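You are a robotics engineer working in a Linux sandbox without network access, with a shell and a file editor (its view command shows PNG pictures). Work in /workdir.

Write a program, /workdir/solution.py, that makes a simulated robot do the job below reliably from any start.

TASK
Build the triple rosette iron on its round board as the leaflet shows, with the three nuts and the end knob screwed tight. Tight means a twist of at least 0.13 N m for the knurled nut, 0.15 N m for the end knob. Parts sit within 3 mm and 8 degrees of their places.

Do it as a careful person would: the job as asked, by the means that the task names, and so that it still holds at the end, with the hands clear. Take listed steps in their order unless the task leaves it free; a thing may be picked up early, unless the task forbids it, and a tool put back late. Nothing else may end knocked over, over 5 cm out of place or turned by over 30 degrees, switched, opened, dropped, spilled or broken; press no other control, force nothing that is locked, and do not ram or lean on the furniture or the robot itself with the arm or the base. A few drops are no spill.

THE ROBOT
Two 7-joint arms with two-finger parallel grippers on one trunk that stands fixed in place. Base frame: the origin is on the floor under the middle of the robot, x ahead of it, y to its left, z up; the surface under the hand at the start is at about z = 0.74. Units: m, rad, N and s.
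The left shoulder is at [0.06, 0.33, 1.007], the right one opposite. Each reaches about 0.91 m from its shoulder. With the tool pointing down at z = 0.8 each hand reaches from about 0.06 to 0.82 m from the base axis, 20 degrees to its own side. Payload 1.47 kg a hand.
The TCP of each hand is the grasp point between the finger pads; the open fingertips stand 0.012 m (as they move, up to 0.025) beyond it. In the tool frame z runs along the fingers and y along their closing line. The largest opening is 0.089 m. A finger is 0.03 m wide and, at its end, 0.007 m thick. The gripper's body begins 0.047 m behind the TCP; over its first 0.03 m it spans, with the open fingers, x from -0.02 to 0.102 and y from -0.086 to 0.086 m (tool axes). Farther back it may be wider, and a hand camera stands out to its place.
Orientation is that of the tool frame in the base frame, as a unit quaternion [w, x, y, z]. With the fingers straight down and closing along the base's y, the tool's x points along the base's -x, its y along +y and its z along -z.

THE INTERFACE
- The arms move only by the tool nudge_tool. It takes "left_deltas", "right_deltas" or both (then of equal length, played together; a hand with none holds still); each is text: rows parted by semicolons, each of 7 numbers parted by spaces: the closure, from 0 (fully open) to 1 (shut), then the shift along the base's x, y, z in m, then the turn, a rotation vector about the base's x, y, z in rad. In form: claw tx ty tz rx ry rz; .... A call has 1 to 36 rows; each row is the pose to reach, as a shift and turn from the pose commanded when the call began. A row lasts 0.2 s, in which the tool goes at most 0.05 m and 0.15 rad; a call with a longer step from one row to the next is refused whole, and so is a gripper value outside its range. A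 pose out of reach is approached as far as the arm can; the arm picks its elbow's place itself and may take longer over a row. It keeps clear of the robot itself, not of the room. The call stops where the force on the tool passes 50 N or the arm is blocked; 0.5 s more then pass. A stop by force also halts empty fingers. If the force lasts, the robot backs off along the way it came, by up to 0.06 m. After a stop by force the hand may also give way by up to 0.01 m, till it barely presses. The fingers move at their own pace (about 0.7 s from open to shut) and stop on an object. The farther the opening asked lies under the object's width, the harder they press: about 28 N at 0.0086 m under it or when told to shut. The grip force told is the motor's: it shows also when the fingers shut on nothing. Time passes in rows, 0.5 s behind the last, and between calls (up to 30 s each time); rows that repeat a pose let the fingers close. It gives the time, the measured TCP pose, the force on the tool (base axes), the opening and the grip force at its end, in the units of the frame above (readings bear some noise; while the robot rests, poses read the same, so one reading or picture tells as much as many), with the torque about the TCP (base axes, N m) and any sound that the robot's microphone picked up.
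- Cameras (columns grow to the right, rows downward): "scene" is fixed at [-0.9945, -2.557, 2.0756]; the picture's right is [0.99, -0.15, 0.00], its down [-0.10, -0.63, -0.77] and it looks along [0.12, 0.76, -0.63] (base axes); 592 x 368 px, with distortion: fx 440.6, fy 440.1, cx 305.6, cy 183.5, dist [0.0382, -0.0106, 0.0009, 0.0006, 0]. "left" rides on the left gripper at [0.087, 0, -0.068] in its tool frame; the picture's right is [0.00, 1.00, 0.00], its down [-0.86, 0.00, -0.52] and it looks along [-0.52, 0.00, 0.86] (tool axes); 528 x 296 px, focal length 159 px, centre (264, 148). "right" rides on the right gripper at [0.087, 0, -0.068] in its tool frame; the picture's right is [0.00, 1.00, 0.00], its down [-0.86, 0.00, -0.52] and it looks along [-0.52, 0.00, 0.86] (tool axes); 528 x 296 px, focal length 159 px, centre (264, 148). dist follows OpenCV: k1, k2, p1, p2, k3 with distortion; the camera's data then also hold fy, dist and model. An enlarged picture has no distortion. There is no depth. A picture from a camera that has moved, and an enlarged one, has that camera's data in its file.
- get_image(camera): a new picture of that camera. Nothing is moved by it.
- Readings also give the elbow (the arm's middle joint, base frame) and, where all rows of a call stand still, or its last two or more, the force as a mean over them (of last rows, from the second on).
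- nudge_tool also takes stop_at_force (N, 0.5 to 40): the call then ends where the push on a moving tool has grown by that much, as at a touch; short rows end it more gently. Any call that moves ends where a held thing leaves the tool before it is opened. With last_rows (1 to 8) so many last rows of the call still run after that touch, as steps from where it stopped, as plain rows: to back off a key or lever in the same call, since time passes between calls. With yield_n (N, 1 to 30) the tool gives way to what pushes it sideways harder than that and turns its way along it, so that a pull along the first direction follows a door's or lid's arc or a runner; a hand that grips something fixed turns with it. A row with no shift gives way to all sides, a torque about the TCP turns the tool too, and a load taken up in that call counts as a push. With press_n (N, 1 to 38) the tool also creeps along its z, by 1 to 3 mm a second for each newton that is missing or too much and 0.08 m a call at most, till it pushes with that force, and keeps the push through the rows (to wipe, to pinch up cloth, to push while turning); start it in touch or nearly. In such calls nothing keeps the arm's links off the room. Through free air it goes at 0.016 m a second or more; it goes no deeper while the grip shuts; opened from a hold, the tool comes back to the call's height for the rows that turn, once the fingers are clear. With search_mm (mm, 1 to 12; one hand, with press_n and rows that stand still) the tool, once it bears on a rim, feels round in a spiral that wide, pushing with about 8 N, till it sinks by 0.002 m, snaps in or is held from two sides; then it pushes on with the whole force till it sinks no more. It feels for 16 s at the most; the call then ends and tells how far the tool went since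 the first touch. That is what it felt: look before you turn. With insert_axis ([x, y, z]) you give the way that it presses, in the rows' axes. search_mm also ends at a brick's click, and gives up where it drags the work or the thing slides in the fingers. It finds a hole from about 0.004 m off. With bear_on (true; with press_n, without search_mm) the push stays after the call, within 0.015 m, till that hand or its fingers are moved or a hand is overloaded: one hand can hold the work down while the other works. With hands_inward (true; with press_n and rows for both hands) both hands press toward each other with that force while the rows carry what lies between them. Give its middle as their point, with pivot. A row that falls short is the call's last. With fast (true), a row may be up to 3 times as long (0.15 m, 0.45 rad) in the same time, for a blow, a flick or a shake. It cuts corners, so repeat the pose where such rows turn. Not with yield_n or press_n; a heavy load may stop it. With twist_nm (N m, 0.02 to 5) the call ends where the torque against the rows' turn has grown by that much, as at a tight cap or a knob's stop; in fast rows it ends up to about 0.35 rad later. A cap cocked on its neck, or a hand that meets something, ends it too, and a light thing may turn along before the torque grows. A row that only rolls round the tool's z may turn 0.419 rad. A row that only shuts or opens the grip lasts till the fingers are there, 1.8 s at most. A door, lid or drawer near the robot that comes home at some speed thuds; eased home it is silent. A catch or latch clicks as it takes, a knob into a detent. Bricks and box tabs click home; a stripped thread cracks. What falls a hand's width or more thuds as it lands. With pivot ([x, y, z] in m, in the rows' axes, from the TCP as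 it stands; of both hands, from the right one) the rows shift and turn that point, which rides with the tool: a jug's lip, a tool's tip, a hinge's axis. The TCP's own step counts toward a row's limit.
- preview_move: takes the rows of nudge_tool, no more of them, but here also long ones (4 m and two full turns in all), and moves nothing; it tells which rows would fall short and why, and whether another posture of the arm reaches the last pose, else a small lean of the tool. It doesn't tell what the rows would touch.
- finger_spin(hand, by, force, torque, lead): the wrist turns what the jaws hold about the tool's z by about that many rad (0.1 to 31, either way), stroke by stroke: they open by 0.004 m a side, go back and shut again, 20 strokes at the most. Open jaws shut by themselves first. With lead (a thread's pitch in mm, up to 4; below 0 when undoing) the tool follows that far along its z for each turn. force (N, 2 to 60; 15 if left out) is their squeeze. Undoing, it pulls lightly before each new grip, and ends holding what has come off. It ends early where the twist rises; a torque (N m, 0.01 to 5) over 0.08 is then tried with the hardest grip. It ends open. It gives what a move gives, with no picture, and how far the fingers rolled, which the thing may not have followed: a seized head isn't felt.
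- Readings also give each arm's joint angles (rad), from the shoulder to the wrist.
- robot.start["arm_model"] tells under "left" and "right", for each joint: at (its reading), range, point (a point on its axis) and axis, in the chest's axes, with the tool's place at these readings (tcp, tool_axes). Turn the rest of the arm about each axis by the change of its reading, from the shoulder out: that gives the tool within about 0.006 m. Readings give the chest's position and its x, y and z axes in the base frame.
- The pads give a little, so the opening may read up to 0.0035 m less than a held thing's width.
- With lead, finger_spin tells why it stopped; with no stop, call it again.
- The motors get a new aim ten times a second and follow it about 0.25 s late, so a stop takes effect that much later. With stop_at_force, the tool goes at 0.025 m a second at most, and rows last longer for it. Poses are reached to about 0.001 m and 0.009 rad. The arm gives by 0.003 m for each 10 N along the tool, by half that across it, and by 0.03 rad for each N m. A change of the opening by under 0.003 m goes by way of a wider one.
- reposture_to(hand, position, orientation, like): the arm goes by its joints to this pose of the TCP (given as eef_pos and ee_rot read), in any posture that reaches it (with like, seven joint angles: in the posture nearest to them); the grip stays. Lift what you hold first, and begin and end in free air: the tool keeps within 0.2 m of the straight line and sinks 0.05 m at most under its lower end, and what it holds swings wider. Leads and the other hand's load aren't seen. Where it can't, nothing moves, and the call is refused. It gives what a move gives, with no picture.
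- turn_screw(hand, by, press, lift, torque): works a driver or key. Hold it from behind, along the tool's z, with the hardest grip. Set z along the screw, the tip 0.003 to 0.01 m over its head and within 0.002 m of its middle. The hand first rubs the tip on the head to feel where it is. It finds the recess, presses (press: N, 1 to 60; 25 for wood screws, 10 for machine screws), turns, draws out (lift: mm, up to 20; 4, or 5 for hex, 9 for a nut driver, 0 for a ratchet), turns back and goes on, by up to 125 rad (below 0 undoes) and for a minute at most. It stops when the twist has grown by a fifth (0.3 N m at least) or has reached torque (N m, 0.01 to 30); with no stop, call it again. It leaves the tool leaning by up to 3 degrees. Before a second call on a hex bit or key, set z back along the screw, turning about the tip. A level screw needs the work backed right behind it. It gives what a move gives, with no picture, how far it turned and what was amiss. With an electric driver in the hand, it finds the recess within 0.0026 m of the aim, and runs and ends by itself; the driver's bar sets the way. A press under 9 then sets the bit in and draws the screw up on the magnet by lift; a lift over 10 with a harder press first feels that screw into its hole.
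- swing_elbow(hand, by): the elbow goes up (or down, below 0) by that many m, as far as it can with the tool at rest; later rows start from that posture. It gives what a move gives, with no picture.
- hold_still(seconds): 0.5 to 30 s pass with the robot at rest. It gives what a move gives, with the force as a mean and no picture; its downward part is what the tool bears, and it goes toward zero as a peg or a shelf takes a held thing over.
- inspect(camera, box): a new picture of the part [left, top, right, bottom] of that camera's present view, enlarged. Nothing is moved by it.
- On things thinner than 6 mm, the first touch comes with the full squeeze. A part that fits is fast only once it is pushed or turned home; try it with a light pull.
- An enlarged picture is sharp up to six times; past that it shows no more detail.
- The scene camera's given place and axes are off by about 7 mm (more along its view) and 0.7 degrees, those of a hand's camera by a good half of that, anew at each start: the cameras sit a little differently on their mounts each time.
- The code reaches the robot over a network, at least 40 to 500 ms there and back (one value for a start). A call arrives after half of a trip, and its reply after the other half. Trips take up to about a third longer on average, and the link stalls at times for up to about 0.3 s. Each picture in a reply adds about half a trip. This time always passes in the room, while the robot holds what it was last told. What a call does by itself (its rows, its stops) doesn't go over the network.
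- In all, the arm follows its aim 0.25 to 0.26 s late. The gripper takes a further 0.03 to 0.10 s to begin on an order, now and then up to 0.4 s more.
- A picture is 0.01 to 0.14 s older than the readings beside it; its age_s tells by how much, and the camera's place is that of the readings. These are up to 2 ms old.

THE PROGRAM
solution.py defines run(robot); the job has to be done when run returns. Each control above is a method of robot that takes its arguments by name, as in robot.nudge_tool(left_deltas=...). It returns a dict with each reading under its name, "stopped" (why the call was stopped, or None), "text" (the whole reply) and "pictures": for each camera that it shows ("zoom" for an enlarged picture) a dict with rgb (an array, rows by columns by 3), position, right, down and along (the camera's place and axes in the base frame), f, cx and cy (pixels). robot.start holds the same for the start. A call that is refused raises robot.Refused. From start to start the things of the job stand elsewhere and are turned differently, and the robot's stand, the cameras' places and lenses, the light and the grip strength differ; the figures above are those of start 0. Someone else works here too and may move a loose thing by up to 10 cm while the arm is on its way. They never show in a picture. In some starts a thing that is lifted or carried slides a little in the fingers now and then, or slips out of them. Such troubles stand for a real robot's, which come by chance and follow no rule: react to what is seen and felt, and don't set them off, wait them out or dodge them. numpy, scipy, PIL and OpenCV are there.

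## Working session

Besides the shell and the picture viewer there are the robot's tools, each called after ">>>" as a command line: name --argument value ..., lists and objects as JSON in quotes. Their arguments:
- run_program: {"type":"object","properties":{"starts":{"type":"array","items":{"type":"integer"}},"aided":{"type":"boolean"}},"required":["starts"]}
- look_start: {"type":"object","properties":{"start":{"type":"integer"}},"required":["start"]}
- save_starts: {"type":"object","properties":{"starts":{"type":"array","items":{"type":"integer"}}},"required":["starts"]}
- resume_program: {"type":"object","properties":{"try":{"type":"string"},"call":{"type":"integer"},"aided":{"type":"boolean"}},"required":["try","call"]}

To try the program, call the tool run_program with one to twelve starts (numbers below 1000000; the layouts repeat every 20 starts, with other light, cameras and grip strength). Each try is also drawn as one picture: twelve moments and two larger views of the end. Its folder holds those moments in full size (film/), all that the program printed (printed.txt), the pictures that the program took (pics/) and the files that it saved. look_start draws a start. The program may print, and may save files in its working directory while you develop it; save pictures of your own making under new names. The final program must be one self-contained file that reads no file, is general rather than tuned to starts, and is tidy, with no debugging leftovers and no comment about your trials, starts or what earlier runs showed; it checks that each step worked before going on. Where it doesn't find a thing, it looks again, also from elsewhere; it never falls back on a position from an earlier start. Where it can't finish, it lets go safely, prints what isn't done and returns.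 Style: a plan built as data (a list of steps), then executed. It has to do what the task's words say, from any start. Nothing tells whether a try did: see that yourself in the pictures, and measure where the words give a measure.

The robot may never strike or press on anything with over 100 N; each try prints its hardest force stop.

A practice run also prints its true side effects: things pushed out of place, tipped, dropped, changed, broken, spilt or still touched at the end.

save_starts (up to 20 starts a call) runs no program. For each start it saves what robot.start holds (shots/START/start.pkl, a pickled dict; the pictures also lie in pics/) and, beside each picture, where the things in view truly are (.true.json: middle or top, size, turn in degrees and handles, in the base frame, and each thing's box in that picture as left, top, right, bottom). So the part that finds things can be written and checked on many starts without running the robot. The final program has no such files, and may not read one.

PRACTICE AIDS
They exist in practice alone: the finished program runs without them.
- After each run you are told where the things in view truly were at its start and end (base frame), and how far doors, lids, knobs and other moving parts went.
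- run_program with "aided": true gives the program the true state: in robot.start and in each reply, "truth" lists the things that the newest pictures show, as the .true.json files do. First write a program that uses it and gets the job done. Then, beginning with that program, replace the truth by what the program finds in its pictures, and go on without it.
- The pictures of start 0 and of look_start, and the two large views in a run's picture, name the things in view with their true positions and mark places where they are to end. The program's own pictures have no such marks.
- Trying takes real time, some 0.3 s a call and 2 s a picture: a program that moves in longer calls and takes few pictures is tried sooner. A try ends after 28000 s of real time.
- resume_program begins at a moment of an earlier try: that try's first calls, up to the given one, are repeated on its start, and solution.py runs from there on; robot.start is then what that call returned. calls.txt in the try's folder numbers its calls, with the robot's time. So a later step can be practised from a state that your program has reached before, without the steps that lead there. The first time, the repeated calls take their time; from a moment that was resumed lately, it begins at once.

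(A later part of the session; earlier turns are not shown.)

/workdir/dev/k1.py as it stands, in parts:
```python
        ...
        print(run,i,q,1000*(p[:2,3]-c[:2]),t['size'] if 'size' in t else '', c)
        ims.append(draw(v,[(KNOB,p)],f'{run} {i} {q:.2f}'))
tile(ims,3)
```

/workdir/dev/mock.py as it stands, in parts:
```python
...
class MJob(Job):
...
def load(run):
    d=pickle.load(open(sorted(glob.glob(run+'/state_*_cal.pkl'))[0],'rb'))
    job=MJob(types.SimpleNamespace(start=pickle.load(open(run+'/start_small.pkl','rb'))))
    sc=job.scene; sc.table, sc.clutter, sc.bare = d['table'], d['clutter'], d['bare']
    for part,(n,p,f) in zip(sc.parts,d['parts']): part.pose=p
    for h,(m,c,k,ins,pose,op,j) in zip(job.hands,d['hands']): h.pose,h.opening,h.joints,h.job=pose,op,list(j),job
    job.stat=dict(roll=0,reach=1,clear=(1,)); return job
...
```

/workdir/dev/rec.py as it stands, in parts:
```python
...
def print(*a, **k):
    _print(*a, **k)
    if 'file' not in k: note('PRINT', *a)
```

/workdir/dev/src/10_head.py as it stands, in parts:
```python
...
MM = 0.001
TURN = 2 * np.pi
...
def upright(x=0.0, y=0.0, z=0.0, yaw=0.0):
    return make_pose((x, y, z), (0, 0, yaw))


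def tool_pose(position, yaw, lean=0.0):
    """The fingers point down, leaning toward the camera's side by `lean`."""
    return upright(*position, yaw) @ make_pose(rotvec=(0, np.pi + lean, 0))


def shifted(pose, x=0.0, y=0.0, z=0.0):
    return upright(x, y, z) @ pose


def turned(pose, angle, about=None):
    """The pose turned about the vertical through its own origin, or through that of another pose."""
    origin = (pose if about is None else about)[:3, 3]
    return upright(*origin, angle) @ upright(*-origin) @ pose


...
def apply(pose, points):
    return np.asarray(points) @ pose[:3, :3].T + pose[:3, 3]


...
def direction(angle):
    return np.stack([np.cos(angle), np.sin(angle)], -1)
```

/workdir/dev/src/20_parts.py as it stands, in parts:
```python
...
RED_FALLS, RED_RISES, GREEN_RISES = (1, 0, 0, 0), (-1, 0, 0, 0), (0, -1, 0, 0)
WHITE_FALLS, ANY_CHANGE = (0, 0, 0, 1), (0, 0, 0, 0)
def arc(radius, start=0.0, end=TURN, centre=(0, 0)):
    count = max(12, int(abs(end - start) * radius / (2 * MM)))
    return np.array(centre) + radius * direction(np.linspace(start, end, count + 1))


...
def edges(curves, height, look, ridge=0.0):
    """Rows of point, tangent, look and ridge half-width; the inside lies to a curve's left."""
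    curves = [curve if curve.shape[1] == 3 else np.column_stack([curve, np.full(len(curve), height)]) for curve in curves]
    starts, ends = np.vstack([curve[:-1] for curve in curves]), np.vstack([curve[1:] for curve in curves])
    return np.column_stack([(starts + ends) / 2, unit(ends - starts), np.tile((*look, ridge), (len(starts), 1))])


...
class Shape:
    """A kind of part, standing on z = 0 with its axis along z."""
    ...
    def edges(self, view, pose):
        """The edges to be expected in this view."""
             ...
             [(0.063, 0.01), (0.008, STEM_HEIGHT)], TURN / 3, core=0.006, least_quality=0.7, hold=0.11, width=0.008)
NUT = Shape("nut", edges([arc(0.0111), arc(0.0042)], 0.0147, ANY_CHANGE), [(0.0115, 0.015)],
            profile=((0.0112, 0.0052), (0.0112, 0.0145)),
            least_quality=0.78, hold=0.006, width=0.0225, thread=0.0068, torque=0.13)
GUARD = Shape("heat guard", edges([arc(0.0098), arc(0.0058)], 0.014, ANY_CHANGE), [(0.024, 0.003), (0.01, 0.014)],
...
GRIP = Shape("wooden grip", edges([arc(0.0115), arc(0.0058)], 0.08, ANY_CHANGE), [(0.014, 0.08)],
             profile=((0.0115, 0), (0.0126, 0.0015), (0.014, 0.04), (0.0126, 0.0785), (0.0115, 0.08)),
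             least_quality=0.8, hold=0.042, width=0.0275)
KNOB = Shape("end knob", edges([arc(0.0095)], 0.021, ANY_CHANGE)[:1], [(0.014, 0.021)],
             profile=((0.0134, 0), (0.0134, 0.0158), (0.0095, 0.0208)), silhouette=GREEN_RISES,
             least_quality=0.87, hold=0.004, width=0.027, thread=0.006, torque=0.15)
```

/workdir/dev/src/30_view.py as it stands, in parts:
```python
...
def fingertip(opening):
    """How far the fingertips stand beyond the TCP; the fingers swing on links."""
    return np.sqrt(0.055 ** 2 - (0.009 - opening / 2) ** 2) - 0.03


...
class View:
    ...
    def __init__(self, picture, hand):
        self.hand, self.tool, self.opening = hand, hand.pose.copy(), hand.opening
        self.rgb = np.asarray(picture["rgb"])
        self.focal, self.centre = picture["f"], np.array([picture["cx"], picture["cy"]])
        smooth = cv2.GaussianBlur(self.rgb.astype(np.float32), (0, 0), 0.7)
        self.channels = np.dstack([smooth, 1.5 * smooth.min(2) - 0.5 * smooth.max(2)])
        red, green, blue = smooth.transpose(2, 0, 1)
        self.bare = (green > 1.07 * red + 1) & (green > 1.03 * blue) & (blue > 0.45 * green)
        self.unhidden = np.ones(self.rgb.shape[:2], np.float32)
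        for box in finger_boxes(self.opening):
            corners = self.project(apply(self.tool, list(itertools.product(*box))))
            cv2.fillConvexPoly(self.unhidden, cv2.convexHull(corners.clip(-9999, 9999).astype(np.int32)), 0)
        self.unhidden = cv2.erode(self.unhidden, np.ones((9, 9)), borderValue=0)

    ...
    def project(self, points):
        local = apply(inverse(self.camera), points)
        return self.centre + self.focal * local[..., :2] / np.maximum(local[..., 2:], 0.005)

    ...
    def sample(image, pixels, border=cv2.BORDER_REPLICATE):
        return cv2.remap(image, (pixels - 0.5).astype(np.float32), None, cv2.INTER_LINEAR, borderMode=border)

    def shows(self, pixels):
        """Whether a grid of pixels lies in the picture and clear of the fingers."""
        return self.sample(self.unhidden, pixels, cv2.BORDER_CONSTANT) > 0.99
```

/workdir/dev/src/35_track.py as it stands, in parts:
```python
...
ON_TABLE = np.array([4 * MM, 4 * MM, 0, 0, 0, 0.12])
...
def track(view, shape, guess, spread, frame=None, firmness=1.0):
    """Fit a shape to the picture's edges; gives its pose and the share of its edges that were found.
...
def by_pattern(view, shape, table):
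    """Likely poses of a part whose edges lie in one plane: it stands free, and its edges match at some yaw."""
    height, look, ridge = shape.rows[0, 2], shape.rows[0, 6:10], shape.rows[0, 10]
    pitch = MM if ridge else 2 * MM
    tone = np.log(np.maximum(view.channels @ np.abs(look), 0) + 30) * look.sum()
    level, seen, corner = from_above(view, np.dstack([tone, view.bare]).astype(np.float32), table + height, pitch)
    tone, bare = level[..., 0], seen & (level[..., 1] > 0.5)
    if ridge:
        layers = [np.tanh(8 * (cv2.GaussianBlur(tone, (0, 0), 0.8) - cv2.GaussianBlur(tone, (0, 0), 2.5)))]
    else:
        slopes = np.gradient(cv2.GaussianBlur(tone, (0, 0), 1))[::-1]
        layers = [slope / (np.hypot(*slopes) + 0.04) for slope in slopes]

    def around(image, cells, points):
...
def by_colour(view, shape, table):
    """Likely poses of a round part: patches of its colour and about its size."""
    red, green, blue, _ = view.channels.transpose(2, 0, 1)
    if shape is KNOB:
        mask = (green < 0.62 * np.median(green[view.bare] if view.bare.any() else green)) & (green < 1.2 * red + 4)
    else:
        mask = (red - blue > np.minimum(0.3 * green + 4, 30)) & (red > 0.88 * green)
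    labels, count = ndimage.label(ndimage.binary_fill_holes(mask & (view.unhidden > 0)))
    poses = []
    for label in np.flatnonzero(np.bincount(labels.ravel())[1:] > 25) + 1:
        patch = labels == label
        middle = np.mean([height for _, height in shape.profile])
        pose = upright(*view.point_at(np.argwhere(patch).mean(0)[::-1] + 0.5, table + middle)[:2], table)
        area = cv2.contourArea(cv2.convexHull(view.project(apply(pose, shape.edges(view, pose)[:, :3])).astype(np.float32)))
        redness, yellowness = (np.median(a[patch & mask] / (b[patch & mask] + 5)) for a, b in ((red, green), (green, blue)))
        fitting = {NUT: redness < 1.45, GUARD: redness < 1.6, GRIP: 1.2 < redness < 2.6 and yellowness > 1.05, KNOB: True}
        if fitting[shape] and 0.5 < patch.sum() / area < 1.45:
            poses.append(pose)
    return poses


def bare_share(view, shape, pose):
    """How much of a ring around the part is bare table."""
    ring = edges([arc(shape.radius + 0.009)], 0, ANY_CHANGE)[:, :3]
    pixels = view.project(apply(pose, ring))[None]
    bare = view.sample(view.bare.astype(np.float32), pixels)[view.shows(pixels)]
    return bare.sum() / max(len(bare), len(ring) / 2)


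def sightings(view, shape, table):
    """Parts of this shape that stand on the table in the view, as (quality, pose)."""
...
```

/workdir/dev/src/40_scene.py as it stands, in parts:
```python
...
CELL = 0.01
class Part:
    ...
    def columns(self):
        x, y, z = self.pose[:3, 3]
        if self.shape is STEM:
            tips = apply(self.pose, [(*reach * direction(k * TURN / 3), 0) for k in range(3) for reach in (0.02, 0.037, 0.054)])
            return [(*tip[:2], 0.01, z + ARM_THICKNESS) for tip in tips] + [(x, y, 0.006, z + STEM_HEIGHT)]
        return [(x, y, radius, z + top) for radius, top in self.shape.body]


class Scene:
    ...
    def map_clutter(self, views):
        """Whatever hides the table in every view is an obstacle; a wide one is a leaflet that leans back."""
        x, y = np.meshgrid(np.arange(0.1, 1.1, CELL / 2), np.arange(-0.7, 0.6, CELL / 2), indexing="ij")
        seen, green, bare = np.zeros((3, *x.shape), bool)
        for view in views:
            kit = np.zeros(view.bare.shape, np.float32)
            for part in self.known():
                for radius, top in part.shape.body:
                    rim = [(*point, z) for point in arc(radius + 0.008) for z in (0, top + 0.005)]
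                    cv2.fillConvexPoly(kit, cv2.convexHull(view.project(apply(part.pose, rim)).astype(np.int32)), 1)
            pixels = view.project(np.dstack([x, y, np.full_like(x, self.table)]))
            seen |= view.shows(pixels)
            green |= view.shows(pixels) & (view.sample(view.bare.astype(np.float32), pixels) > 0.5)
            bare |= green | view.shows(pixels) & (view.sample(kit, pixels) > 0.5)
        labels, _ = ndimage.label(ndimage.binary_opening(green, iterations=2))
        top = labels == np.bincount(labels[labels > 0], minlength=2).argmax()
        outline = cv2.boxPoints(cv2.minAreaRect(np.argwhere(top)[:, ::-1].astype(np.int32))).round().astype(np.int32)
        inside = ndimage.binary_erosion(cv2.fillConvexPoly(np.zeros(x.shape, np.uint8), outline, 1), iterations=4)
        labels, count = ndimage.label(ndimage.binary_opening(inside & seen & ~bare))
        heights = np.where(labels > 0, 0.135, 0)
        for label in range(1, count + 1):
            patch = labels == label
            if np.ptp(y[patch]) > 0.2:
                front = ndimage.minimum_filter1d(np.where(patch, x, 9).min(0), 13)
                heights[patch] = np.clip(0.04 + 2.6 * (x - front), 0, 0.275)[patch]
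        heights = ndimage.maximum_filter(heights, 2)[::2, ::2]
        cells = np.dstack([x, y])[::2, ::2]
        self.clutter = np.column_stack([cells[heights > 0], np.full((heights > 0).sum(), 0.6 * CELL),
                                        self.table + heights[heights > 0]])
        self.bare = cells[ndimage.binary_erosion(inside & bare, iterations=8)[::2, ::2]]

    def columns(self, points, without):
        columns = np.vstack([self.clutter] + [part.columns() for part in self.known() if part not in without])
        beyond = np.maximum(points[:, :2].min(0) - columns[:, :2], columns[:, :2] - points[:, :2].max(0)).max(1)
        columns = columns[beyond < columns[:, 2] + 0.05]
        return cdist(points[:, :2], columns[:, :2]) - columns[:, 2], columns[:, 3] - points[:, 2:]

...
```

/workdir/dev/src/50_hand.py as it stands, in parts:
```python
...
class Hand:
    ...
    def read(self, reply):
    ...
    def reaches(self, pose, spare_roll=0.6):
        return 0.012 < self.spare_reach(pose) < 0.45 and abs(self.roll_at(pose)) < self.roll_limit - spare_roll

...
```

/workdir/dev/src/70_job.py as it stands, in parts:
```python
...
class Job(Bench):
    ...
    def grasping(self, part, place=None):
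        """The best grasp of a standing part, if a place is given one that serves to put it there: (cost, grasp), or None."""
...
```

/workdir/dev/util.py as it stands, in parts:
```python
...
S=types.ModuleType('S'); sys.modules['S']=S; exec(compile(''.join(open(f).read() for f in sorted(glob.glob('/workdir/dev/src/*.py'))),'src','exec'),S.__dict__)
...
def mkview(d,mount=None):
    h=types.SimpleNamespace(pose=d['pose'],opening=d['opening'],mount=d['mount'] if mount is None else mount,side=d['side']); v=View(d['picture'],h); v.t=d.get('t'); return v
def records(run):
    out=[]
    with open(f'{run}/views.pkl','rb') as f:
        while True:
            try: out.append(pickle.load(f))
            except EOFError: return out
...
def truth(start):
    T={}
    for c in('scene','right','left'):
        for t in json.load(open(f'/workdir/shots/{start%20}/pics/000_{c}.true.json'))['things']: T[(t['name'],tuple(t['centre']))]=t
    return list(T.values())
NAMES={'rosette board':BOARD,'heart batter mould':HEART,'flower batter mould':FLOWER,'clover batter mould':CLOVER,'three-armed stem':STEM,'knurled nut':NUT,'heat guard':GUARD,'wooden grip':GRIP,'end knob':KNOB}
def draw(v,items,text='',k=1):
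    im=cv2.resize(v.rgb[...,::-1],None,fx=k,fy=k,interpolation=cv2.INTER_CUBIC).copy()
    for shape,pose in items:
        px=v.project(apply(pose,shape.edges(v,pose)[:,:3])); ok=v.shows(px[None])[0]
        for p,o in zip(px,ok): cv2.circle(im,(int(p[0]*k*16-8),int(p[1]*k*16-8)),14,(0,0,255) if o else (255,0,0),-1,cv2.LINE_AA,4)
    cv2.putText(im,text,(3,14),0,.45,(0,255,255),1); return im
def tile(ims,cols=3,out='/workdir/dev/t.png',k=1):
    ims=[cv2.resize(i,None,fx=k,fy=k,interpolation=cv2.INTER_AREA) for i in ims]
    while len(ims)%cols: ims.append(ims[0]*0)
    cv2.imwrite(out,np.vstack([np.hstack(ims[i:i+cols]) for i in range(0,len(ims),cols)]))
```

```bash
cd /workdir/dev; grep -h "stops so far" ../runs/024_start127/texts.txt | tail -1; tail -12 ../runs/024_start132/log.txt | cut -c1-200; cat > k7.py <<'E'
from util import *
R=records('../runs/024_start132'); ims=[]
for i in (126,127):
    v=mkview(R[i]); ims.append(draw(v,[],str(i),1.5))
print([(t['name'],t['centre'],t['size']) for t in R[127]['truth']])
tile(ims,2)
names={}
for s in range(20):
    for t in truth(s):
        if t['name'] not in NAMES: names.setdefault(t['name'],[]).append((s,t['size'],t['centre'][2]))
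for k,v in names.items(): print(k,len({a[0] for a in v}),v[0][1:],v[-1][1:])
E
python k7.py
```

```text
stops so far: 1, the hardest at 50 N
[575 1143s] done: slide the wooden grip down the rod
[575 1143s] grasp end knob right 2.8798 0.3
[578 1150s] measure 126 end knob 0.0 [ 0.4226 -0.2961  0.7399] 0.0 0.0
[578 1150s] TROUBLE screw the end knob tight on the rod: the end knob is not where it was
[583 1158s] found again end knob [ 0.3814 -0.3742  0.7399] -0.0
[583 1158s] TROUBLE screw the end knob tight on the rod: no hand can take the end knob
[583 1158s] TROUBLE screw the end knob tight on the rod: no hand can take the end knob
[583 1158s] TROUBLE screw the end knob tight on the rod: no hand can take the end knob
[583 1158s] TROUBLE screw the end knob tight on the rod: no hand can take the end knob
[583 1158s] TROUBLE screw the end knob tight on the rod: no hand can take the end knob
[583 1158s] TROUBLE screw the end knob tight on the rod: no hand can take the end knob
[583 1158s] PRINT stopping, as it went wrong too often; not done: screw the end knob tight on the rod
[('rosette board', [0.51, 0.07, 0.754], [0.2, 0.2, 0.029]), ('heart batter mould', [0.56, 0.07, 0.78], [0.057, 0.053, 0.038]), ('flower batter mould', [0.484, 0.116, 0.78], [0.055, 0.053, 0.038]), ('clover batter mould', [0.483, 0.024, 0.78], [0.058, 0.058, 0.038]), ('three-armed stem', [0.522, 0.07, 0.857], [0.115, 0.1, 0.144]), ('heat guard', [0.51, 0.07, 0.834], [0.048, 0.048, 0.014]), ('wooden grip', [0.509, 0.069, 0.881], [0.028, 0.027, 0.08]), ('knurled nut', [0.484, 0.116, 0.796], [0.023, 0.022, 0.015]), ('knurled nut', [0.564, 0.07, 0.796], [0.023, 0.022, 0.015]), ('knurled nut', [0.483, 0.024, 0.796], [0.023, 0.022, 0.015]), ('end knob', [0.382, -0.374, 0.75], [0.028, 0.027, 0.021]), ('piston rod',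 [0.455, -0.358, 0.798], [0.029, 0.029, 0.115]), ('pump spring', [0.535, -0.36, 0.762], [0.028, 0.027, 0.045]), ('pump lid', [0.435, -0.48, 0.751], [0.144, 0.094, 0.022]), ('pump body', [0.545, -0.48, 0.806], [0.104, 0.042, 0.132]), ('guide bush', [0.32, -0.54, 0.751], [0.035, 0.035, 0.023])]
piston rod 20 ([0.029, 0.029, 0.115], 0.798) ([0.029, 0.029, 0.115], 0.798)
thumb nut 4 ([0.03, 0.029, 0.02], 0.75) ([0.03, 0.029, 0.02], 0.75)
pump spring 16 ([0.028, 0.027, 0.045], 0.762) ([0.028, 0.027, 0.045], 0.762)
end bush 3 ([0.028, 0.027, 0.011], 0.745) ([0.028, 0.027, 0.011], 0.745)
pump lid 11 ([0.144, 0.094, 0.022], 0.751) ([0.144, 0.094, 0.022], 0.751)
guide bush 5 ([0.035, 0.035, 0.023], 0.751) ([0.035, 0.035, 0.023], 0.751)
pump body 11 ([0.104, 0.042, 0.132], 0.806) ([0.104, 0.042, 0.132], 0.806)
rosette iron leaflet 7 ([0.42, 0.193, 0.265], 0.873) ([0.42, 0.193, 0.265], 0.873)
wheel spacer 1 ([0.021, 0.02, 0.01], 0.745) ([0.021, 0.02, 0.01], 0.745)
```

View /workdir/dev/t.png

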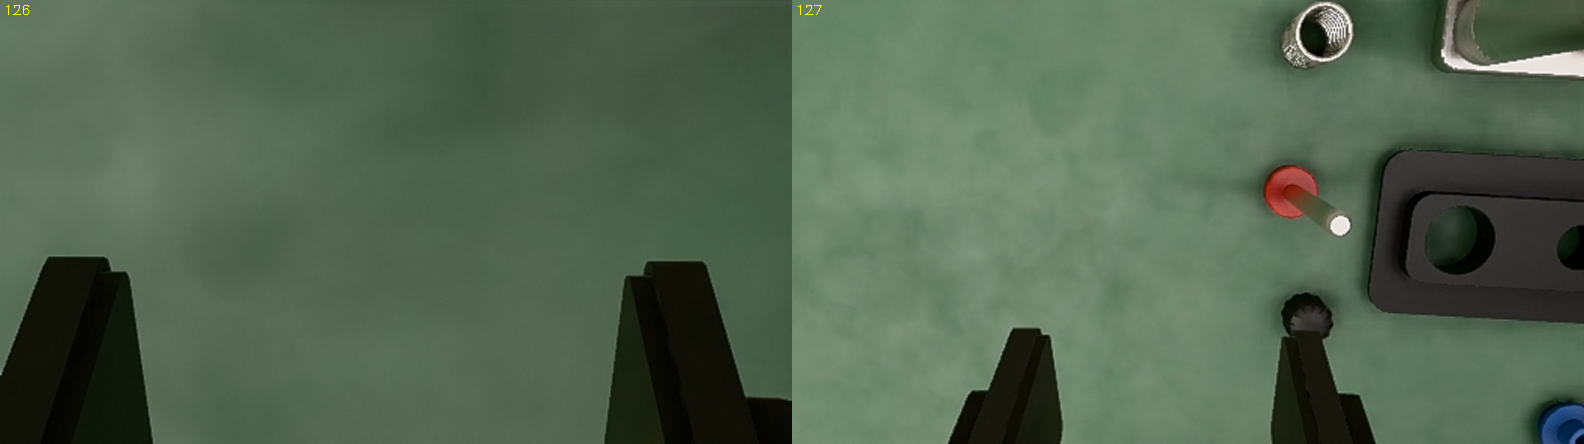

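```bash
cd /workdir/dev; cat mock.py; cat maps.py | head -40; grep -h "found again" ../runs/024_*/log.txt | grep -v knob; grep -h -B2 "not where it was" ../runs/024_start1{24,25,30}/log.txt | grep "measure" | grep -v knob
```

```text
"""kinematic dry run of the planner on saved surveys"""
from util import *
import pickle,sys,time,types
LOG=[]
S.note=lambda *a: LOG.append(a); S._truth_of=lambda h:''; S.print=lambda *a: LOG.append(('PRINT',)+a)
class MHand(Hand):
    def __init__(s,robot,side): super().__init__(robot,side); s.joints=list(s.joints); s.t=0
    def send(s,rows,**o):
        base=s.pose.copy(); prev=base
        assert 0<len(rows)<=36
        for r in rows:
            p=make_pose(rotvec=r[1])@base; p[:3,3]=base[:3,3]+r[0]
            d=np.linalg.norm(p[:3,3]-prev[:3,3]); a=np.linalg.norm(rotvec_between(prev,p))
            assert d<=0.048 and (a<=0.1499 or (d<1e-6 and a<0.419)),(d,a)
            s.joints[6]+=s.roll_sign*(wrap(yaw_of(p)-yaw_of(prev))-wrap(s.azimuth(p)-s.azimuth(prev)))
            s.job.stat['roll']=max(s.job.stat['roll'],abs(s.joints[6])); s.job.stat['reach']=min(s.job.stat['reach'],s.spare_reach(p))
            if s.job.travelling and (d>1e-5 or a>1e-5):
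                for m in (prev*.5+p*.5,p):
                    c=s.job.scene.clearance(s.points(m,s.opening),[s.held])
                    if c<min(s.job.allow-0.001,0.012) and c<s.job.stat['clear'][0]: s.job.stat['clear']=(round(c,4),round(s.job.allow,4),s.job.stepname[:30],m[:3,3].round(3))
            prev=p; s.t+=0.2
        s.pose=p; s.t+=0.7
        c=rows[-1][2] if len(rows[-1])>2 else s.closure
        s.opening=(1-c)*FULL_OPENING
        for part in s.job.scene.known():
            if part is s.held or part is s.job.target: s.opening=max(s.opening,part.shape.width)
        s.reply={'stopped':'twist' if o.get('twist_nm',0.13)!=0.13 else None,'text':'',s.side+'_torque':[0,0,0],s.side+'_grip_force':0}
        return s.reply
    def lower(s,depth,force):
        if s.held: depth-=0.005+(s.held.shape.thread if force==6 else 0)
        return super().lower(depth,force)
S.Hand=MHand
class MJob(Job):
    travelling=False; target=None
    def route(s,hand,goal):
        s.allow=min(s.scene.clearance(hand.points(p,hand.opening),[hand.held]) for p in (hand.pose,goal)); s.travelling=True
        return super().route(hand,goal)
    def travel(s,hand,goal): super().travel(hand,goal); s.travelling=False
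    def pick(s,part,grasp): s.target=part; super().pick(part,grasp); s.target=None
    def measure(s,*a): pass
    def measure_board(s,*a): pass
    def measure_held(s,*a): pass
    def measure_fitted(s,*a): return np.eye(4)
def load(run):
    d=pickle.load(open(sorted(glob.glob(run+'/state_*_cal.pkl'))[0],'rb'))
    job=MJob(types.SimpleNamespace(start=pickle.load(open(run+'/start_small.pkl','rb'))))
    sc=job.scene; sc.table, sc.clutter, sc.bare = d['table'], d['clutter'], d['bare']
    for part,(n,p,f) in zip(sc.parts,d['parts']): part.pose=p
    for h,(m,c,k,ins,pose,op,j) in zip(job.hands,d['hands']): h.pose,h.opening,h.joints,h.job=pose,op,list(j),job
    job.stat=dict(roll=0,reach=1,clear=(1,)); return job
def perturb(job,rng,k):
    sc=job.scene
    for part in rng.choice(sc.parts[1:],k,replace=False):
        for _ in range(200):
            p=turned(shifted(part.pose,*rng.uniform(0.03,0.1)*direction(rng.uniform(0,7))),rng.uniform(-3,3))
            room=sc.columns(p[None,:3,3],[part])[0].min(initial=1)-part.shape.radius
            if room>0.015 and cdist(p[None,:2,3],sc.bare).min()<0.02: part.pose=p; break
if __name__=='__main__':
    k=int(sys.argv[1]); seed=int(sys.argv[2]); runs=sorted(glob.glob('../runs/02[23]_*'))
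    for i in map(int,sys.argv[3:]):
        job=load(runs[i]); LOG.clear(); t=time.time(); perturb(job,np.random.default_rng(seed*100+i),k); res='ok'
        try:
            for step in make_plan()[2:]: job.stepname=step.name; job.carry_out(step)
            job.leave()
        except Trouble as e: res='FAIL '+step.name+' '+str([l[1] for l in LOG if l[0]=='PRINT'][-1:])
        g=' '.join((l[1][:3]+l[2][0]+('' if not l[4] else str(l[4])[1:])) if l[0]=='grasp' else '>' for l in LOG if l[0] in('grasp','set aside'))
        print(i,res,g,'| roll %.2f reach %.3f'%(job.stat['roll'],job.stat['reach']),job.stat['clear'] if job.stat['clear'][0]<1 else '','cpu %.0f'%(time.time()-t),sum(l[0]=='PRINT' for l in LOG) or '',flush=True)
from util import *
import pickle,sys
ims=[]
for run in sorted(glob.glob('../runs/02[23]_*')):
    n=int(run.split('start')[1]); d=pickle.load(open(sorted(glob.glob(run+'/state_*_cal.pkl'))[0],'rb'))
    im=np.full((250,330,3),255,np.uint8); P=lambda x,y:(int((0.62-y)*250),int((1.12-x)*250))
    for x,y in d['bare']: cv2.circle(im,P(x,y),1,(200,240,200),-1)
    for x,y,r,t in d['clutter']: cv2.circle(im,P(x,y),1,(int(255*(t-.74)/.3),0,0) if abs(t-.875)>.002 else (0,120,255),-1)
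    for name,pose,_ in d['parts']:
        s=[s for s in KIT if s.name==name][0]; cv2.circle(im,P(*pose[:2,3]),int(s.radius*250),(0,0,200),1); cv2.putText(im,name.split()[-1][:2] if 'mould' not in name else name[:2],P(*pose[:2,3]),0,.3,(0,0,0))
    cv2.putText(im,str(n),(3,240),0,.5,(0,0,0)); ims.append(im)
tile(ims,5)
[98 176s] found again flower mould [ 0.5243 -0.0044  0.7401] 0.15
[142 260s] found again nut [0.4161 0.078  0.7398] 0.0
[55 117s] found again heart mould [ 0.3846 -0.0388  0.7404] 1.7342
[141 289s] found again nut [ 0.4616 -0.0605  0.7401] 0.0
[107 179s] found again clover mould [0.5294 0.235  0.7399] 0.6693
[414 798s] found again nut [ 0.4602 -0.1279  0.7399] -0.0
[137 252s] measure 48 nut 0.7935 [0.3629 0.1324 0.7398] -0.0 0.6294
[139 254s] measure 49 nut 0.0 [0.3629 0.1324 0.7398] -0.0 0.0
[52 112s] measure 24 heart mould 0.0617 [ 0.3534 -0.0024  0.7404] 1.5201 20.0756
[276 546s] LOST nut [ 0.5691 -0.0587  0.8642] 0.0136 stopped in row 3 (left hand): the held thing left the tool; the commanded pose is now the measured one
[138 283s] measure 48 nut 0.0 [ 0.4006 -0.0024  0.7401] -0.0 0.0
```

```bash
cd /workdir/dev; cat > g1.py <<'E'
from mock import *
def variants(job,part,lid):
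    out=[]
    base=job.scene.clutter.copy()
    for leans,ny,low in (((0,.3,.55),24,0),((0,.3,.55,-.25),48,0),((0,.3,.55),24,1),((0,.3,.55,-.25),48,1)):
        S.LEANS=leans; S.YAWS=np.arange(ny)*TURN/ny
        job.scene.clutter=base.copy()
        if low:
            for t in lid:
                c=t['centre']; m=(np.abs(base[:,0]-c[0])<t['size'][0]/2+.012)&(np.abs(base[:,1]-c[1])<t['size'][1]/2+.012)
                job.scene.clutter[m,3]=0.74+t['size'][2]+.01
        ok=job.grasping(part,None) is not None
        out.append(ok)
        if ok and not out[:-1]: out=[1]*4; break
    job.scene.clutter=base
    return out
S.grasp_pose=lambda shape,pose,yaw,lean: tool_pose(pose[:3, 3] + (0, 0, max(shape.hold + 0.006 * np.tan(abs(lean)), 0.0035 + (0.015 - 0.005*(lean!=0 and shape.hold<.01)) * np.sin(abs(lean)))), yaw, lean) @ upright(0.005*np.sign(lean)*(shape.hold<.01), 0, -fingertip(shape.width))
runs=sorted(glob.glob('../runs/02[23]_*')); rng=np.random.default_rng(0); tot=[]
for i in map(int,sys.argv[1:]):
    job=load(runs[i]); sc=job.scene
    lid=[t for r in records(runs[i])[:1] for t in []]
    low=[t for t in truth(i) if t['name'] in('pump lid',)] or [dict(centre=[.435,-.48],size=[.144,.094,.022])]
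    res=[]
    for k,part in enumerate(sc.parts[1:]):
        p0=part.pose
        for n in range(12):
            for _ in range(200):
                p=turned(shifted(p0,*rng.uniform(0.04,0.1)*direction(rng.uniform(0,7))),rng.uniform(-3,3))
                room=sc.columns(p[None,:3,3],[part])[0].min(initial=1)-part.shape.radius
                if room>0.02 and cdist(p[None,:2,3],sc.bare).min()<0.02: break
            part.pose=p; r=variants(job,part,low); res.append(r)
            if not all(r): print('  ',i,part.shape.name,p[:2,3],round(room,3),r,flush=True)
        part.pose=None
    tot+=res
print(len(tot),1-np.mean(tot,0))
E
(OMP_NUM_THREADS=1 python g1.py 0 1 2 3 4 5 6 7 8 9 > g1a.txt &  OMP_NUM_THREADS=1 python g1.py 10 11 12 13 14 15 16 17 18 19 > g1b.txt; wait); cat g1a.txt g1b.txt; for s in $(seq 0 19); do python - <<E
import json,glob
T={}
for f in glob.glob('/workdir/shots/$s/pics/*.true.json'):
    for t in json.load(open(f))['things']: T[t['name']]=t['centre'][:2]
print($s,{k:v for k,v in T.items() if k[:4] in('pump','pist','guid','thum','end b','whee')})
E
done
```

```text
   4 end knob [ 0.437 -0.374] 0.026 [False, True, False, True]
   6 end knob [ 0.522 -0.364] 0.02 [False, True, False, True]
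1200 [0.002 0.    0.002 0.   ]
   10 clover mould [0.887 0.165] 0.97 [False, False, False, False]
   10 clover mould [0.902 0.148] 0.97 [False, False, False, False]
   10 clover mould [0.918 0.157] 0.97 [False, False, False, False]
   10 clover mould [0.911 0.188] 0.97 [False, False, False, False]
1200 [0.003 0.003 0.003 0.003]
0 {'piston rod': [0.555, -0.408], 'thumb nut': [0.53, 0.505], 'pump spring': [0.635, -0.41]}
1 {'piston rod': [0.605, -0.558], 'pump lid': [0.585, -0.68], 'pump spring': [0.685, -0.56], 'guide bush': [0.47, -0.74], 'pump body': [0.695, -0.68]}
2 {'piston rod': [0.455, -0.458], 'pump spring': [0.535, -0.46]}
3 {'piston rod': [0.555, -0.458]}
4 {'piston rod': [0.505, -0.358], 'pump spring': [0.585, -0.36], 'pump lid': [0.485, -0.48], 'pump body': [0.595, -0.48]}
5 {'piston rod': [0.505, -0.508], 'pump spring': [0.585, -0.51], 'pump lid': [0.485, -0.63], 'pump body': [0.595, -0.63], 'guide bush': [0.37, -0.69]}
6 {'piston rod': [0.555, -0.408], 'pump spring': [0.635, -0.41]}
7 {'piston rod': [0.405, -0.508], 'pump spring': [0.485, -0.51], 'pump body': [0.495, -0.63], 'pump lid': [0.385, -0.63]}
8 {'piston rod': [0.555, -0.508], 'pump spring': [0.635, -0.51], 'pump body': [0.645, -0.63], 'pump lid': [0.535, -0.63], 'thumb nut': [0.53, 0.405]}
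9 {'piston rod': [0.555, -0.408], 'pump spring': [0.635, -0.41]}
10 {'piston rod': [0.555, -0.458]}
11 {'piston rod': [0.455, -0.458], 'pump spring': [0.535, -0.46], 'pump body': [0.545, -0.58], 'pump lid': [0.435, -0.58], 'guide bush': [0.32, -0.64]}
12 {'piston rod': [0.455, -0.358], 'pump spring': [0.535, -0.36], 'pump body': [0.545, -0.48], 'pump lid': [0.435, -0.48]}
13 {'piston rod': [0.455, -0.508], 'pump spring': [0.535, -0.51]}
14 {'piston rod': [0.455, -0.458], 'pump spring': [0.535, -0.46], 'pump body': [0.545, -0.58], 'pump lid': [0.435, -0.58]}
15 {'piston rod': [0.405, -0.508], 'pump spring': [0.485, -0.51], 'pump body': [0.495, -0.63], 'pump lid': [0.385, -0.63]}
16 {'piston rod': [0.455, -0.558], 'pump spring': [0.535, -0.56], 'pump body': [0.545, -0.68], 'pump lid': [0.435, -0.68], 'guide bush': [0.32, -0.74]}
17 {'piston rod': [0.505, -0.508], 'pump spring': [0.585, -0.51], 'pump lid': [0.485, -0.63], 'pump body': [0.595, -0.63], 'guide bush': [0.37, -0.69]}
18 {'thumb nut': [0.53, 0.405], 'piston rod': [0.555, -0.508], 'wheel spacer': [0.475, 0.47]}
19 {'thumb nut': [0.53, 0.405], 'piston rod': [0.555, -0.508]}
```

```bash
cd /workdir/dev; cat > g2.py <<'E'
from mock import *
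run='../runs/024_start132'
d=pickle.load(open(sorted(glob.glob(run+'/state_*_next11.pkl'))[0],'rb'))
job=MJob(types.SimpleNamespace(start=pickle.load(open(run+'/start_small.pkl','rb'))))
sc=job.scene; sc.table, sc.clutter, sc.bare = d['table'], d['clutter'], d['bare']
for part,(n,p,f) in zip(sc.parts,d['parts']): part.pose,part.seat=p,f
k=sc.parts[-1]; k.pose=upright(.3814,-.3742,.74)
gp=lambda shape,pose,yaw,lean: tool_pose(pose[:3, 3] + (0, 0, max(shape.hold + 0.006 * np.tan(abs(lean)), 0.0035 + (0.015 - 0.005*(lean!=0 and shape.hold<.01)) * np.sin(abs(lean)))), yaw, lean) @ upright(0.005*np.sign(lean)*(shape.hold<.01), 0, -fingertip(shape.width))
h=job.hands[1]
for lean in (-.4,-.25,0,.3,.55,.7):
    print(lean,[(int(1000*job.room(h,gp(KNOB,k.pose,y,lean),.047,[k])) if h.reaches(gp(KNOB,k.pose,y,lean)) else '.') for y in np.arange(36)*TURN/36])
E
python g2.py | tr -d "',"
```

```text
-0.4 [. . . . . -4 -5 -5 -5 -5 -5 -5 -5 -5 -5 -5 -5 -5 -4 -5 -5 -5 -5 -5 -5 -5 -5 -2 -4 -2 7 . . . . .]
-0.25 [. . . . -5 -5 -5 -5 -5 -3 -5 -5 -5 -5 -5 -5 -5 -5 -3 -5 -5 -5 -4 -5 -5 -5 -5 -2 -5 -4 0 0 . . . .]
0 [. . . . -5 -5 -4 -4 -4 -4 -5 -5 -5 -5 -4 -4 -4 -5 -3 -4 -5 -4 -5 -5 -4 -4 -4 -2 -4 -5 -4 -4 . . . .]
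0.3 [. . . . -5 -5 -5 -5 -4 -3 -5 -4 -5 -5 . . . . . . . . -5 -5 -5 -5 -5 -4 -5 -5 -5 -5 . . . .]
0.55 [. . . . -5 -5 -5 -5 -4 -2 -2 1 . . . . . . . . . . . -5 -5 -5 -5 -5 -5 -5 -5 -5 . . . .]
0.7 [. . . . -5 -5 -5 -5 -5 -2 0 9 . . . . . . . . . . . -5 -5 -5 -5 -5 -5 -5 -5 -5 . . . .]
```

```bash
cd /workdir/dev; cat >> g2.py <<'E'
im=np.full((700,700,3),255,np.uint8); P=lambda x,y:(int((-.15-y)*1200),int((0.75-x)*1200))
for x,y in d['bare']: cv2.circle(im,P(x,y),3,(200,240,200),-1)
for x,y,r,t in d['clutter']: cv2.circle(im,P(x,y),int(r*1200),(0,120,255),-1)
cv2.circle(im,P(.3814,-.3742),17,(0,0,0),2)
cv2.rectangle(im,P(.435-.072,-.48-.047),P(.435+.072,-.48+.047),(255,0,0),1); cv2.circle(im,P(.455,-.358),17,(255,0,0),1)
R=records(run); ims=[draw(mkview(R[i]),[],str(i)) for i in (8,9,10,11)]
cv2.imwrite('t.png',np.hstack([cv2.resize(im,(592,592)),np.vstack(ims[::2]),np.vstack(ims[1::2])]))
E
python g2.py >/dev/null
```

```text
(no output)
```

View /workdir/dev/t.png

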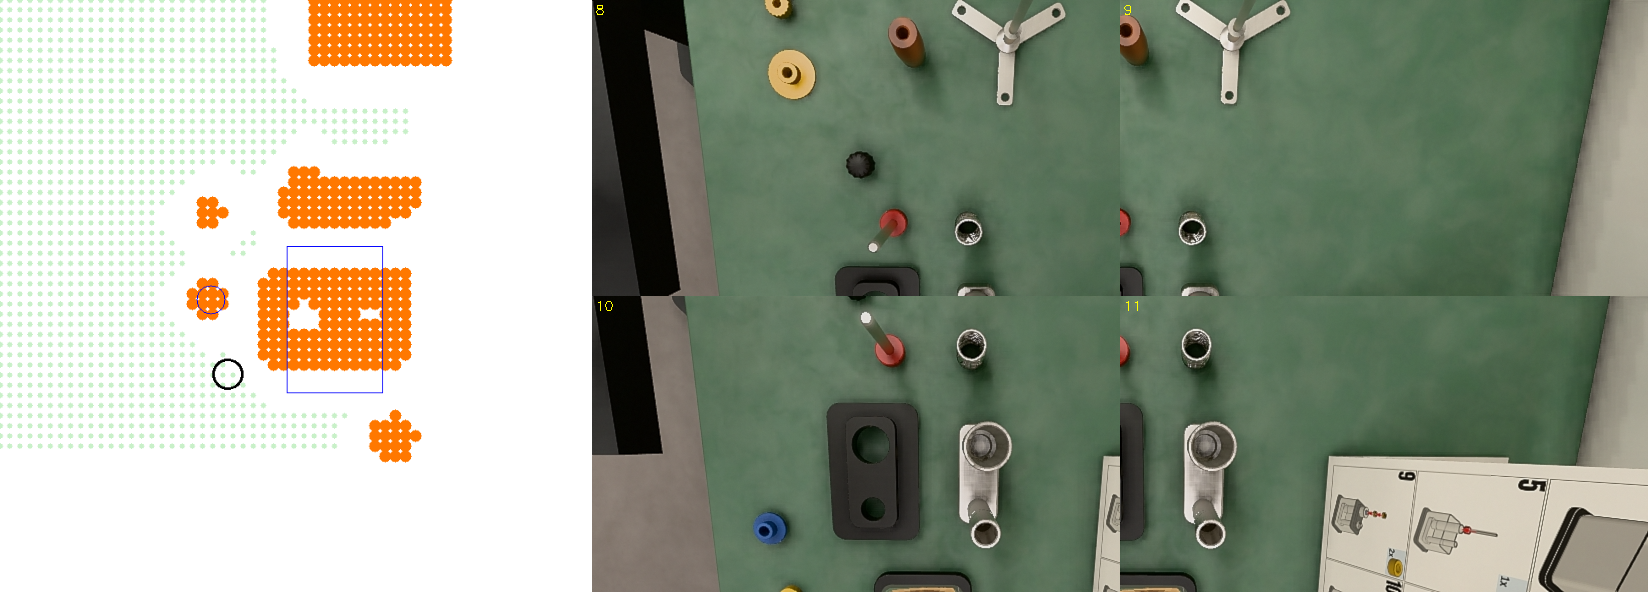

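```bash
cd /workdir/dev; cp -r src src_bak2; python - <<'E'
def sub(p,a,b):
    s=open('src/'+p).read(); assert s.count(a)==1,(p,a,s.count(a)); open('src/'+p,'w').write(s.replace(a,b))
sub('20_parts.py','''NUT = Shape("nut", edges([arc(0.0111), arc(0.0042)], 0.0147, ANY_CHANGE), [(0.0115, 0.015)],
            profile=((0.0112, 0.0052), (0.0112, 0.0145)),
''','''NUT = Shape("nut", edges([arc(0.01115), arc(0.0042)], 0.0147, ANY_CHANGE), [(0.0115, 0.015)],
            profile=((0.01125, 0.0052), (0.01125, 0.0145)), roughness=0.5 * MM,
''')
sub('20_parts.py','''profile=((0.0134, 0), (0.0134, 0.0158), (0.0095, 0.0208)), silhouette=GREEN_RISES,
             least_quality=0.87, hold=0.004, width=0.027, thread=0.006, torque=0.15)''','''profile=((0.0137, 0), (0.0137, 0.0158), (0.0095, 0.0208)), silhouette=GREEN_RISES, roughness=0.7 * MM,
             least_quality=0.87, hold=0.004, width=0.0275, thread=0.007, torque=0.15)''')
sub('40_scene.py','''"""Whatever hides the table in every view is an obstacle; a wide one is a leaflet that leans back."""''',
'''"""Whatever hides the table in every view is taken as tall, save a black flat lid and a leaflet that leans back."""''')
sub('40_scene.py',"seen, green, bare = np.zeros((3, *x.shape), bool)","seen, green, bare, dark = np.zeros((4, *x.shape), bool)")
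sub('40_scene.py','''            seen |= view.shows(pixels)
            green |= view.shows(pixels) & (view.sample(view.bare.astype(np.float32), pixels) > 0.5)
            bare |= green | view.shows(pixels) & (view.sample(kit, pixels) > 0.5)
''','''            shown = view.shows(pixels)
            seen |= shown
            green |= shown & (view.sample(view.bare, pixels) > 0.5)
            dark |= shown & (view.sample(view.dark, pixels) > 0.5)
            bare |= green | shown & (view.sample(kit, pixels) > 0.5)
''')
sub('40_scene.py','''            if np.ptp(y[patch]) > 0.2:
''','''            if patch.sum() * (CELL / 2) ** 2 > 0.006 and dark[patch].mean() > 0.85:
                heights[patch] = 0.03
            elif np.ptp(y[patch]) > 0.2:
''')
sub('30_view.py','''        self.unhidden = np.ones''','''        self.dark = (green < 0.62 * np.median(green[self.bare] if self.bare.any() else green)) & (green < 1.2 * red + 4)
        self.unhidden = np.ones''')
sub('30_view.py','''        return cv2.remap(image, (pixels - 0.5).astype(np.float32), None, cv2.INTER_LINEAR, borderMode=border)''',
'''        image, pixels = np.asarray(image, np.float32), np.asarray(pixels - 0.5, np.float32)
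        return cv2.remap(image, pixels, None, cv2.INTER_LINEAR, borderMode=border)''')
sub('35_track.py','''    if shape is KNOB:
        mask = (green < 0.62 * np.median(green[view.bare] if view.bare.any() else green)) & (green < 1.2 * red + 4)
    else:
        mask = (red - blue > np.minimum(0.3 * green + 4, 30)) & (red > 0.88 * green)
''','''    mask = view.dark if shape is KNOB else (red - blue > np.minimum(0.3 * green + 4, 30)) & (red > 0.88 * green)
''')
sub('35_track.py',"view.sample(view.bare.astype(np.float32), pixels)","view.sample(view.bare, pixels)")
sub('35_track.py',"np.dstack([tone, view.bare]).astype(np.float32)","np.dstack([tone, view.bare])")
E
cat remap.py; cat margins.py
```

```text
from util import *
import pickle,sys,time
for run in sorted(glob.glob('../runs/02[23]_*')):
    n=int(run.split('start')[1]); f=sorted(glob.glob(run+'/state_*_cal.pkl'))[0]; d=pickle.load(open(f,'rb'))
    V=views(run)[:-12]
    sc=Scene(0.74)
    if len(V)>12:
        sc.find_missing(V[:12]); print(n,'missing',[p.shape.name for p in sc.missing()])
        for p in sc.missing():
            t=[q for nm,q,_ in d['parts'] if nm==p.shape.name]; t=[q for q in t if all(apart(q,k.pose)>0.03 for k in sc.known())][0]
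            print(t[:2,3]); ims=[]
            for i,v in enumerate(V):
                c=v.project(t[None,:3,3])
                if v.shows(c[None])[0,0]:
                    try: po,q=track(v,p.shape,t,ON_TABLE*2)
                    except Trouble: continue
                    print('  view',i,round(q,2),[(round(a,2),b[:2,3]) for a,b in sightings(v,p.shape,.74)], round(bare_share(v,p.shape,po),2))
                    x,y=c[0].astype(int); im=cv2.copyMakeBorder(v.rgb[...,::-1],60,60,60,60,0)[y:y+120,x:x+120]; ims.append(cv2.resize(im,None,fx=2,fy=2))
            tile(ims,len(ims),f'm{n}.png')
    for p,(nm,pose,_) in zip(sc.parts,pickle.load(open(sorted(glob.glob(run+'/state_*_survey.pkl'))[0],'rb'))['parts']): p.pose=pose
    sc.map_clutter(V); d['clutter'],d['bare']=sc.clutter,sc.bare; pickle.dump(d,open(f,'wb'))
from util import *
import pickle,sys,time
shapes=[s for s in dict.fromkeys(KIT) if s.name.split()[-1] in sys.argv[1].split(',')]
for run in sorted(glob.glob('../runs/02[23]_*')):
    n=int(run.split('start')[1]); d=pickle.load(open(sorted(glob.glob(run+'/state_*_cal.pkl'))[0],'rb'))
    V=views(run)[:12]; out=[]
    for s in shapes:
        T=[p for nm,p,_ in d['parts'] if nm==s.name]; best=[0]*len(T); cnt=[0]*len(T); false=(0,None)
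        for i,v in enumerate(V):
            for q,po in sightings(v,s,.74):
                k=np.argmin([apart(po,t) for t in T])
                if apart(po,T[k])<0.02: best[k]=max(best[k],q); cnt[k]+=q>s.least_quality
                elif q>false[0]:
                    near=min(d['parts'],key=lambda p:apart(p[1],po))
                    false=(q,near[0][:6] if apart(near[1],po)<0.06 else str(po[:2,3].round(2)))
        out.append(f"{s.name.split()[-1] if 'mould' not in s.name else s.name[:5]} {' '.join(f'{b:.2f}/{c}' for b,c in zip(best,cnt))}"+(f" F{false[0]:.2f}{false[1]}" if false[0] else ''))
    print(n,' | '.join(out),flush=True)
```

```bash
cd /workdir/dev; head -8 ../runs/024_start123/log.txt | cut -c1-150; cat > k8.py <<'E'
from util import *
R=records('../runs/024_start123'); ims=[]
t=[t for r in R[:12] for t in r['truth'] if t['name']=='wooden grip'][0]; g=upright(*t['centre'][:2],.74); print(t['centre'])
for i,r in enumerate(R[:38]):
    v=mkview(r); c=v.project(apply(g,[(0,0,.04)]))
    if v.shows(c[None])[0,0]:
        try: po,q=track(v,GRIP,g,ON_TABLE*2)
        except Trouble: continue
        print(i,round(q,2),[(round(a,2),b[:2,3]) for a,b in sightings(v,GRIP,.74)],[p[:2,3] for p in by_colour(v,GRIP,.74)])
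        im=draw(v,[(GRIP,po)],'',3); x,y=(3*c[0]).astype(int); im=cv2.copyMakeBorder(im,150,150,150,150,0)[y:y+300,x:x+300].copy(); cv2.putText(im,f'{i} {q:.2f}',(3,14),0,.5,(0,255,255)); ims.append(im)
tile(ims,5)
E
python k8.py
```

```text
[45 99s] TROUBLE find the parts: not found: wooden grip
[89 184s] done: find the parts
[91 192s] calibration view 50 0.9756
[93 195s] calibration view 51 1.0
[95 200s] calibration view 52 0.9756
[97 204s] calibration view 53 1.0
[99 208s] calibration view 54 0.9951
[101 211s] calibration view 55 0.9959
[0.508, -0.23, 0.78]
6 0.81 [(np.float64(0.75), array([ 0.509, -0.229]))] [array([ 0.509, -0.233])]
7 0.83 [(np.float64(0.71), array([ 0.509, -0.23 ]))] [array([ 0.509, -0.232])]
8 0.7 [(np.float64(0.7), array([ 0.509, -0.232]))] [array([ 0.508, -0.23 ])]
9 0.71 [(np.float64(0.73), array([ 0.509, -0.232]))] [array([ 0.509, -0.23 ])]
20 0.67 [(np.float64(0.67), array([ 0.508, -0.231]))] [array([ 0.508, -0.232])]
21 0.69 [(np.float64(0.7), array([ 0.508, -0.231]))] [array([ 0.508, -0.232])]
32 0.86 [(np.float64(0.76), array([ 0.509, -0.23 ]))] [array([ 0.509, -0.233])]
33 0.86 [(np.float64(0.8), array([ 0.509, -0.229]))] [array([ 0.509, -0.233])]
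34 0.68 [(np.float64(0.69), array([ 0.509, -0.232]))] [array([ 0.509, -0.23 ])]
35 0.65 [(np.float64(0.67), array([ 0.509, -0.232]))] [array([ 0.509, -0.23 ])]
```

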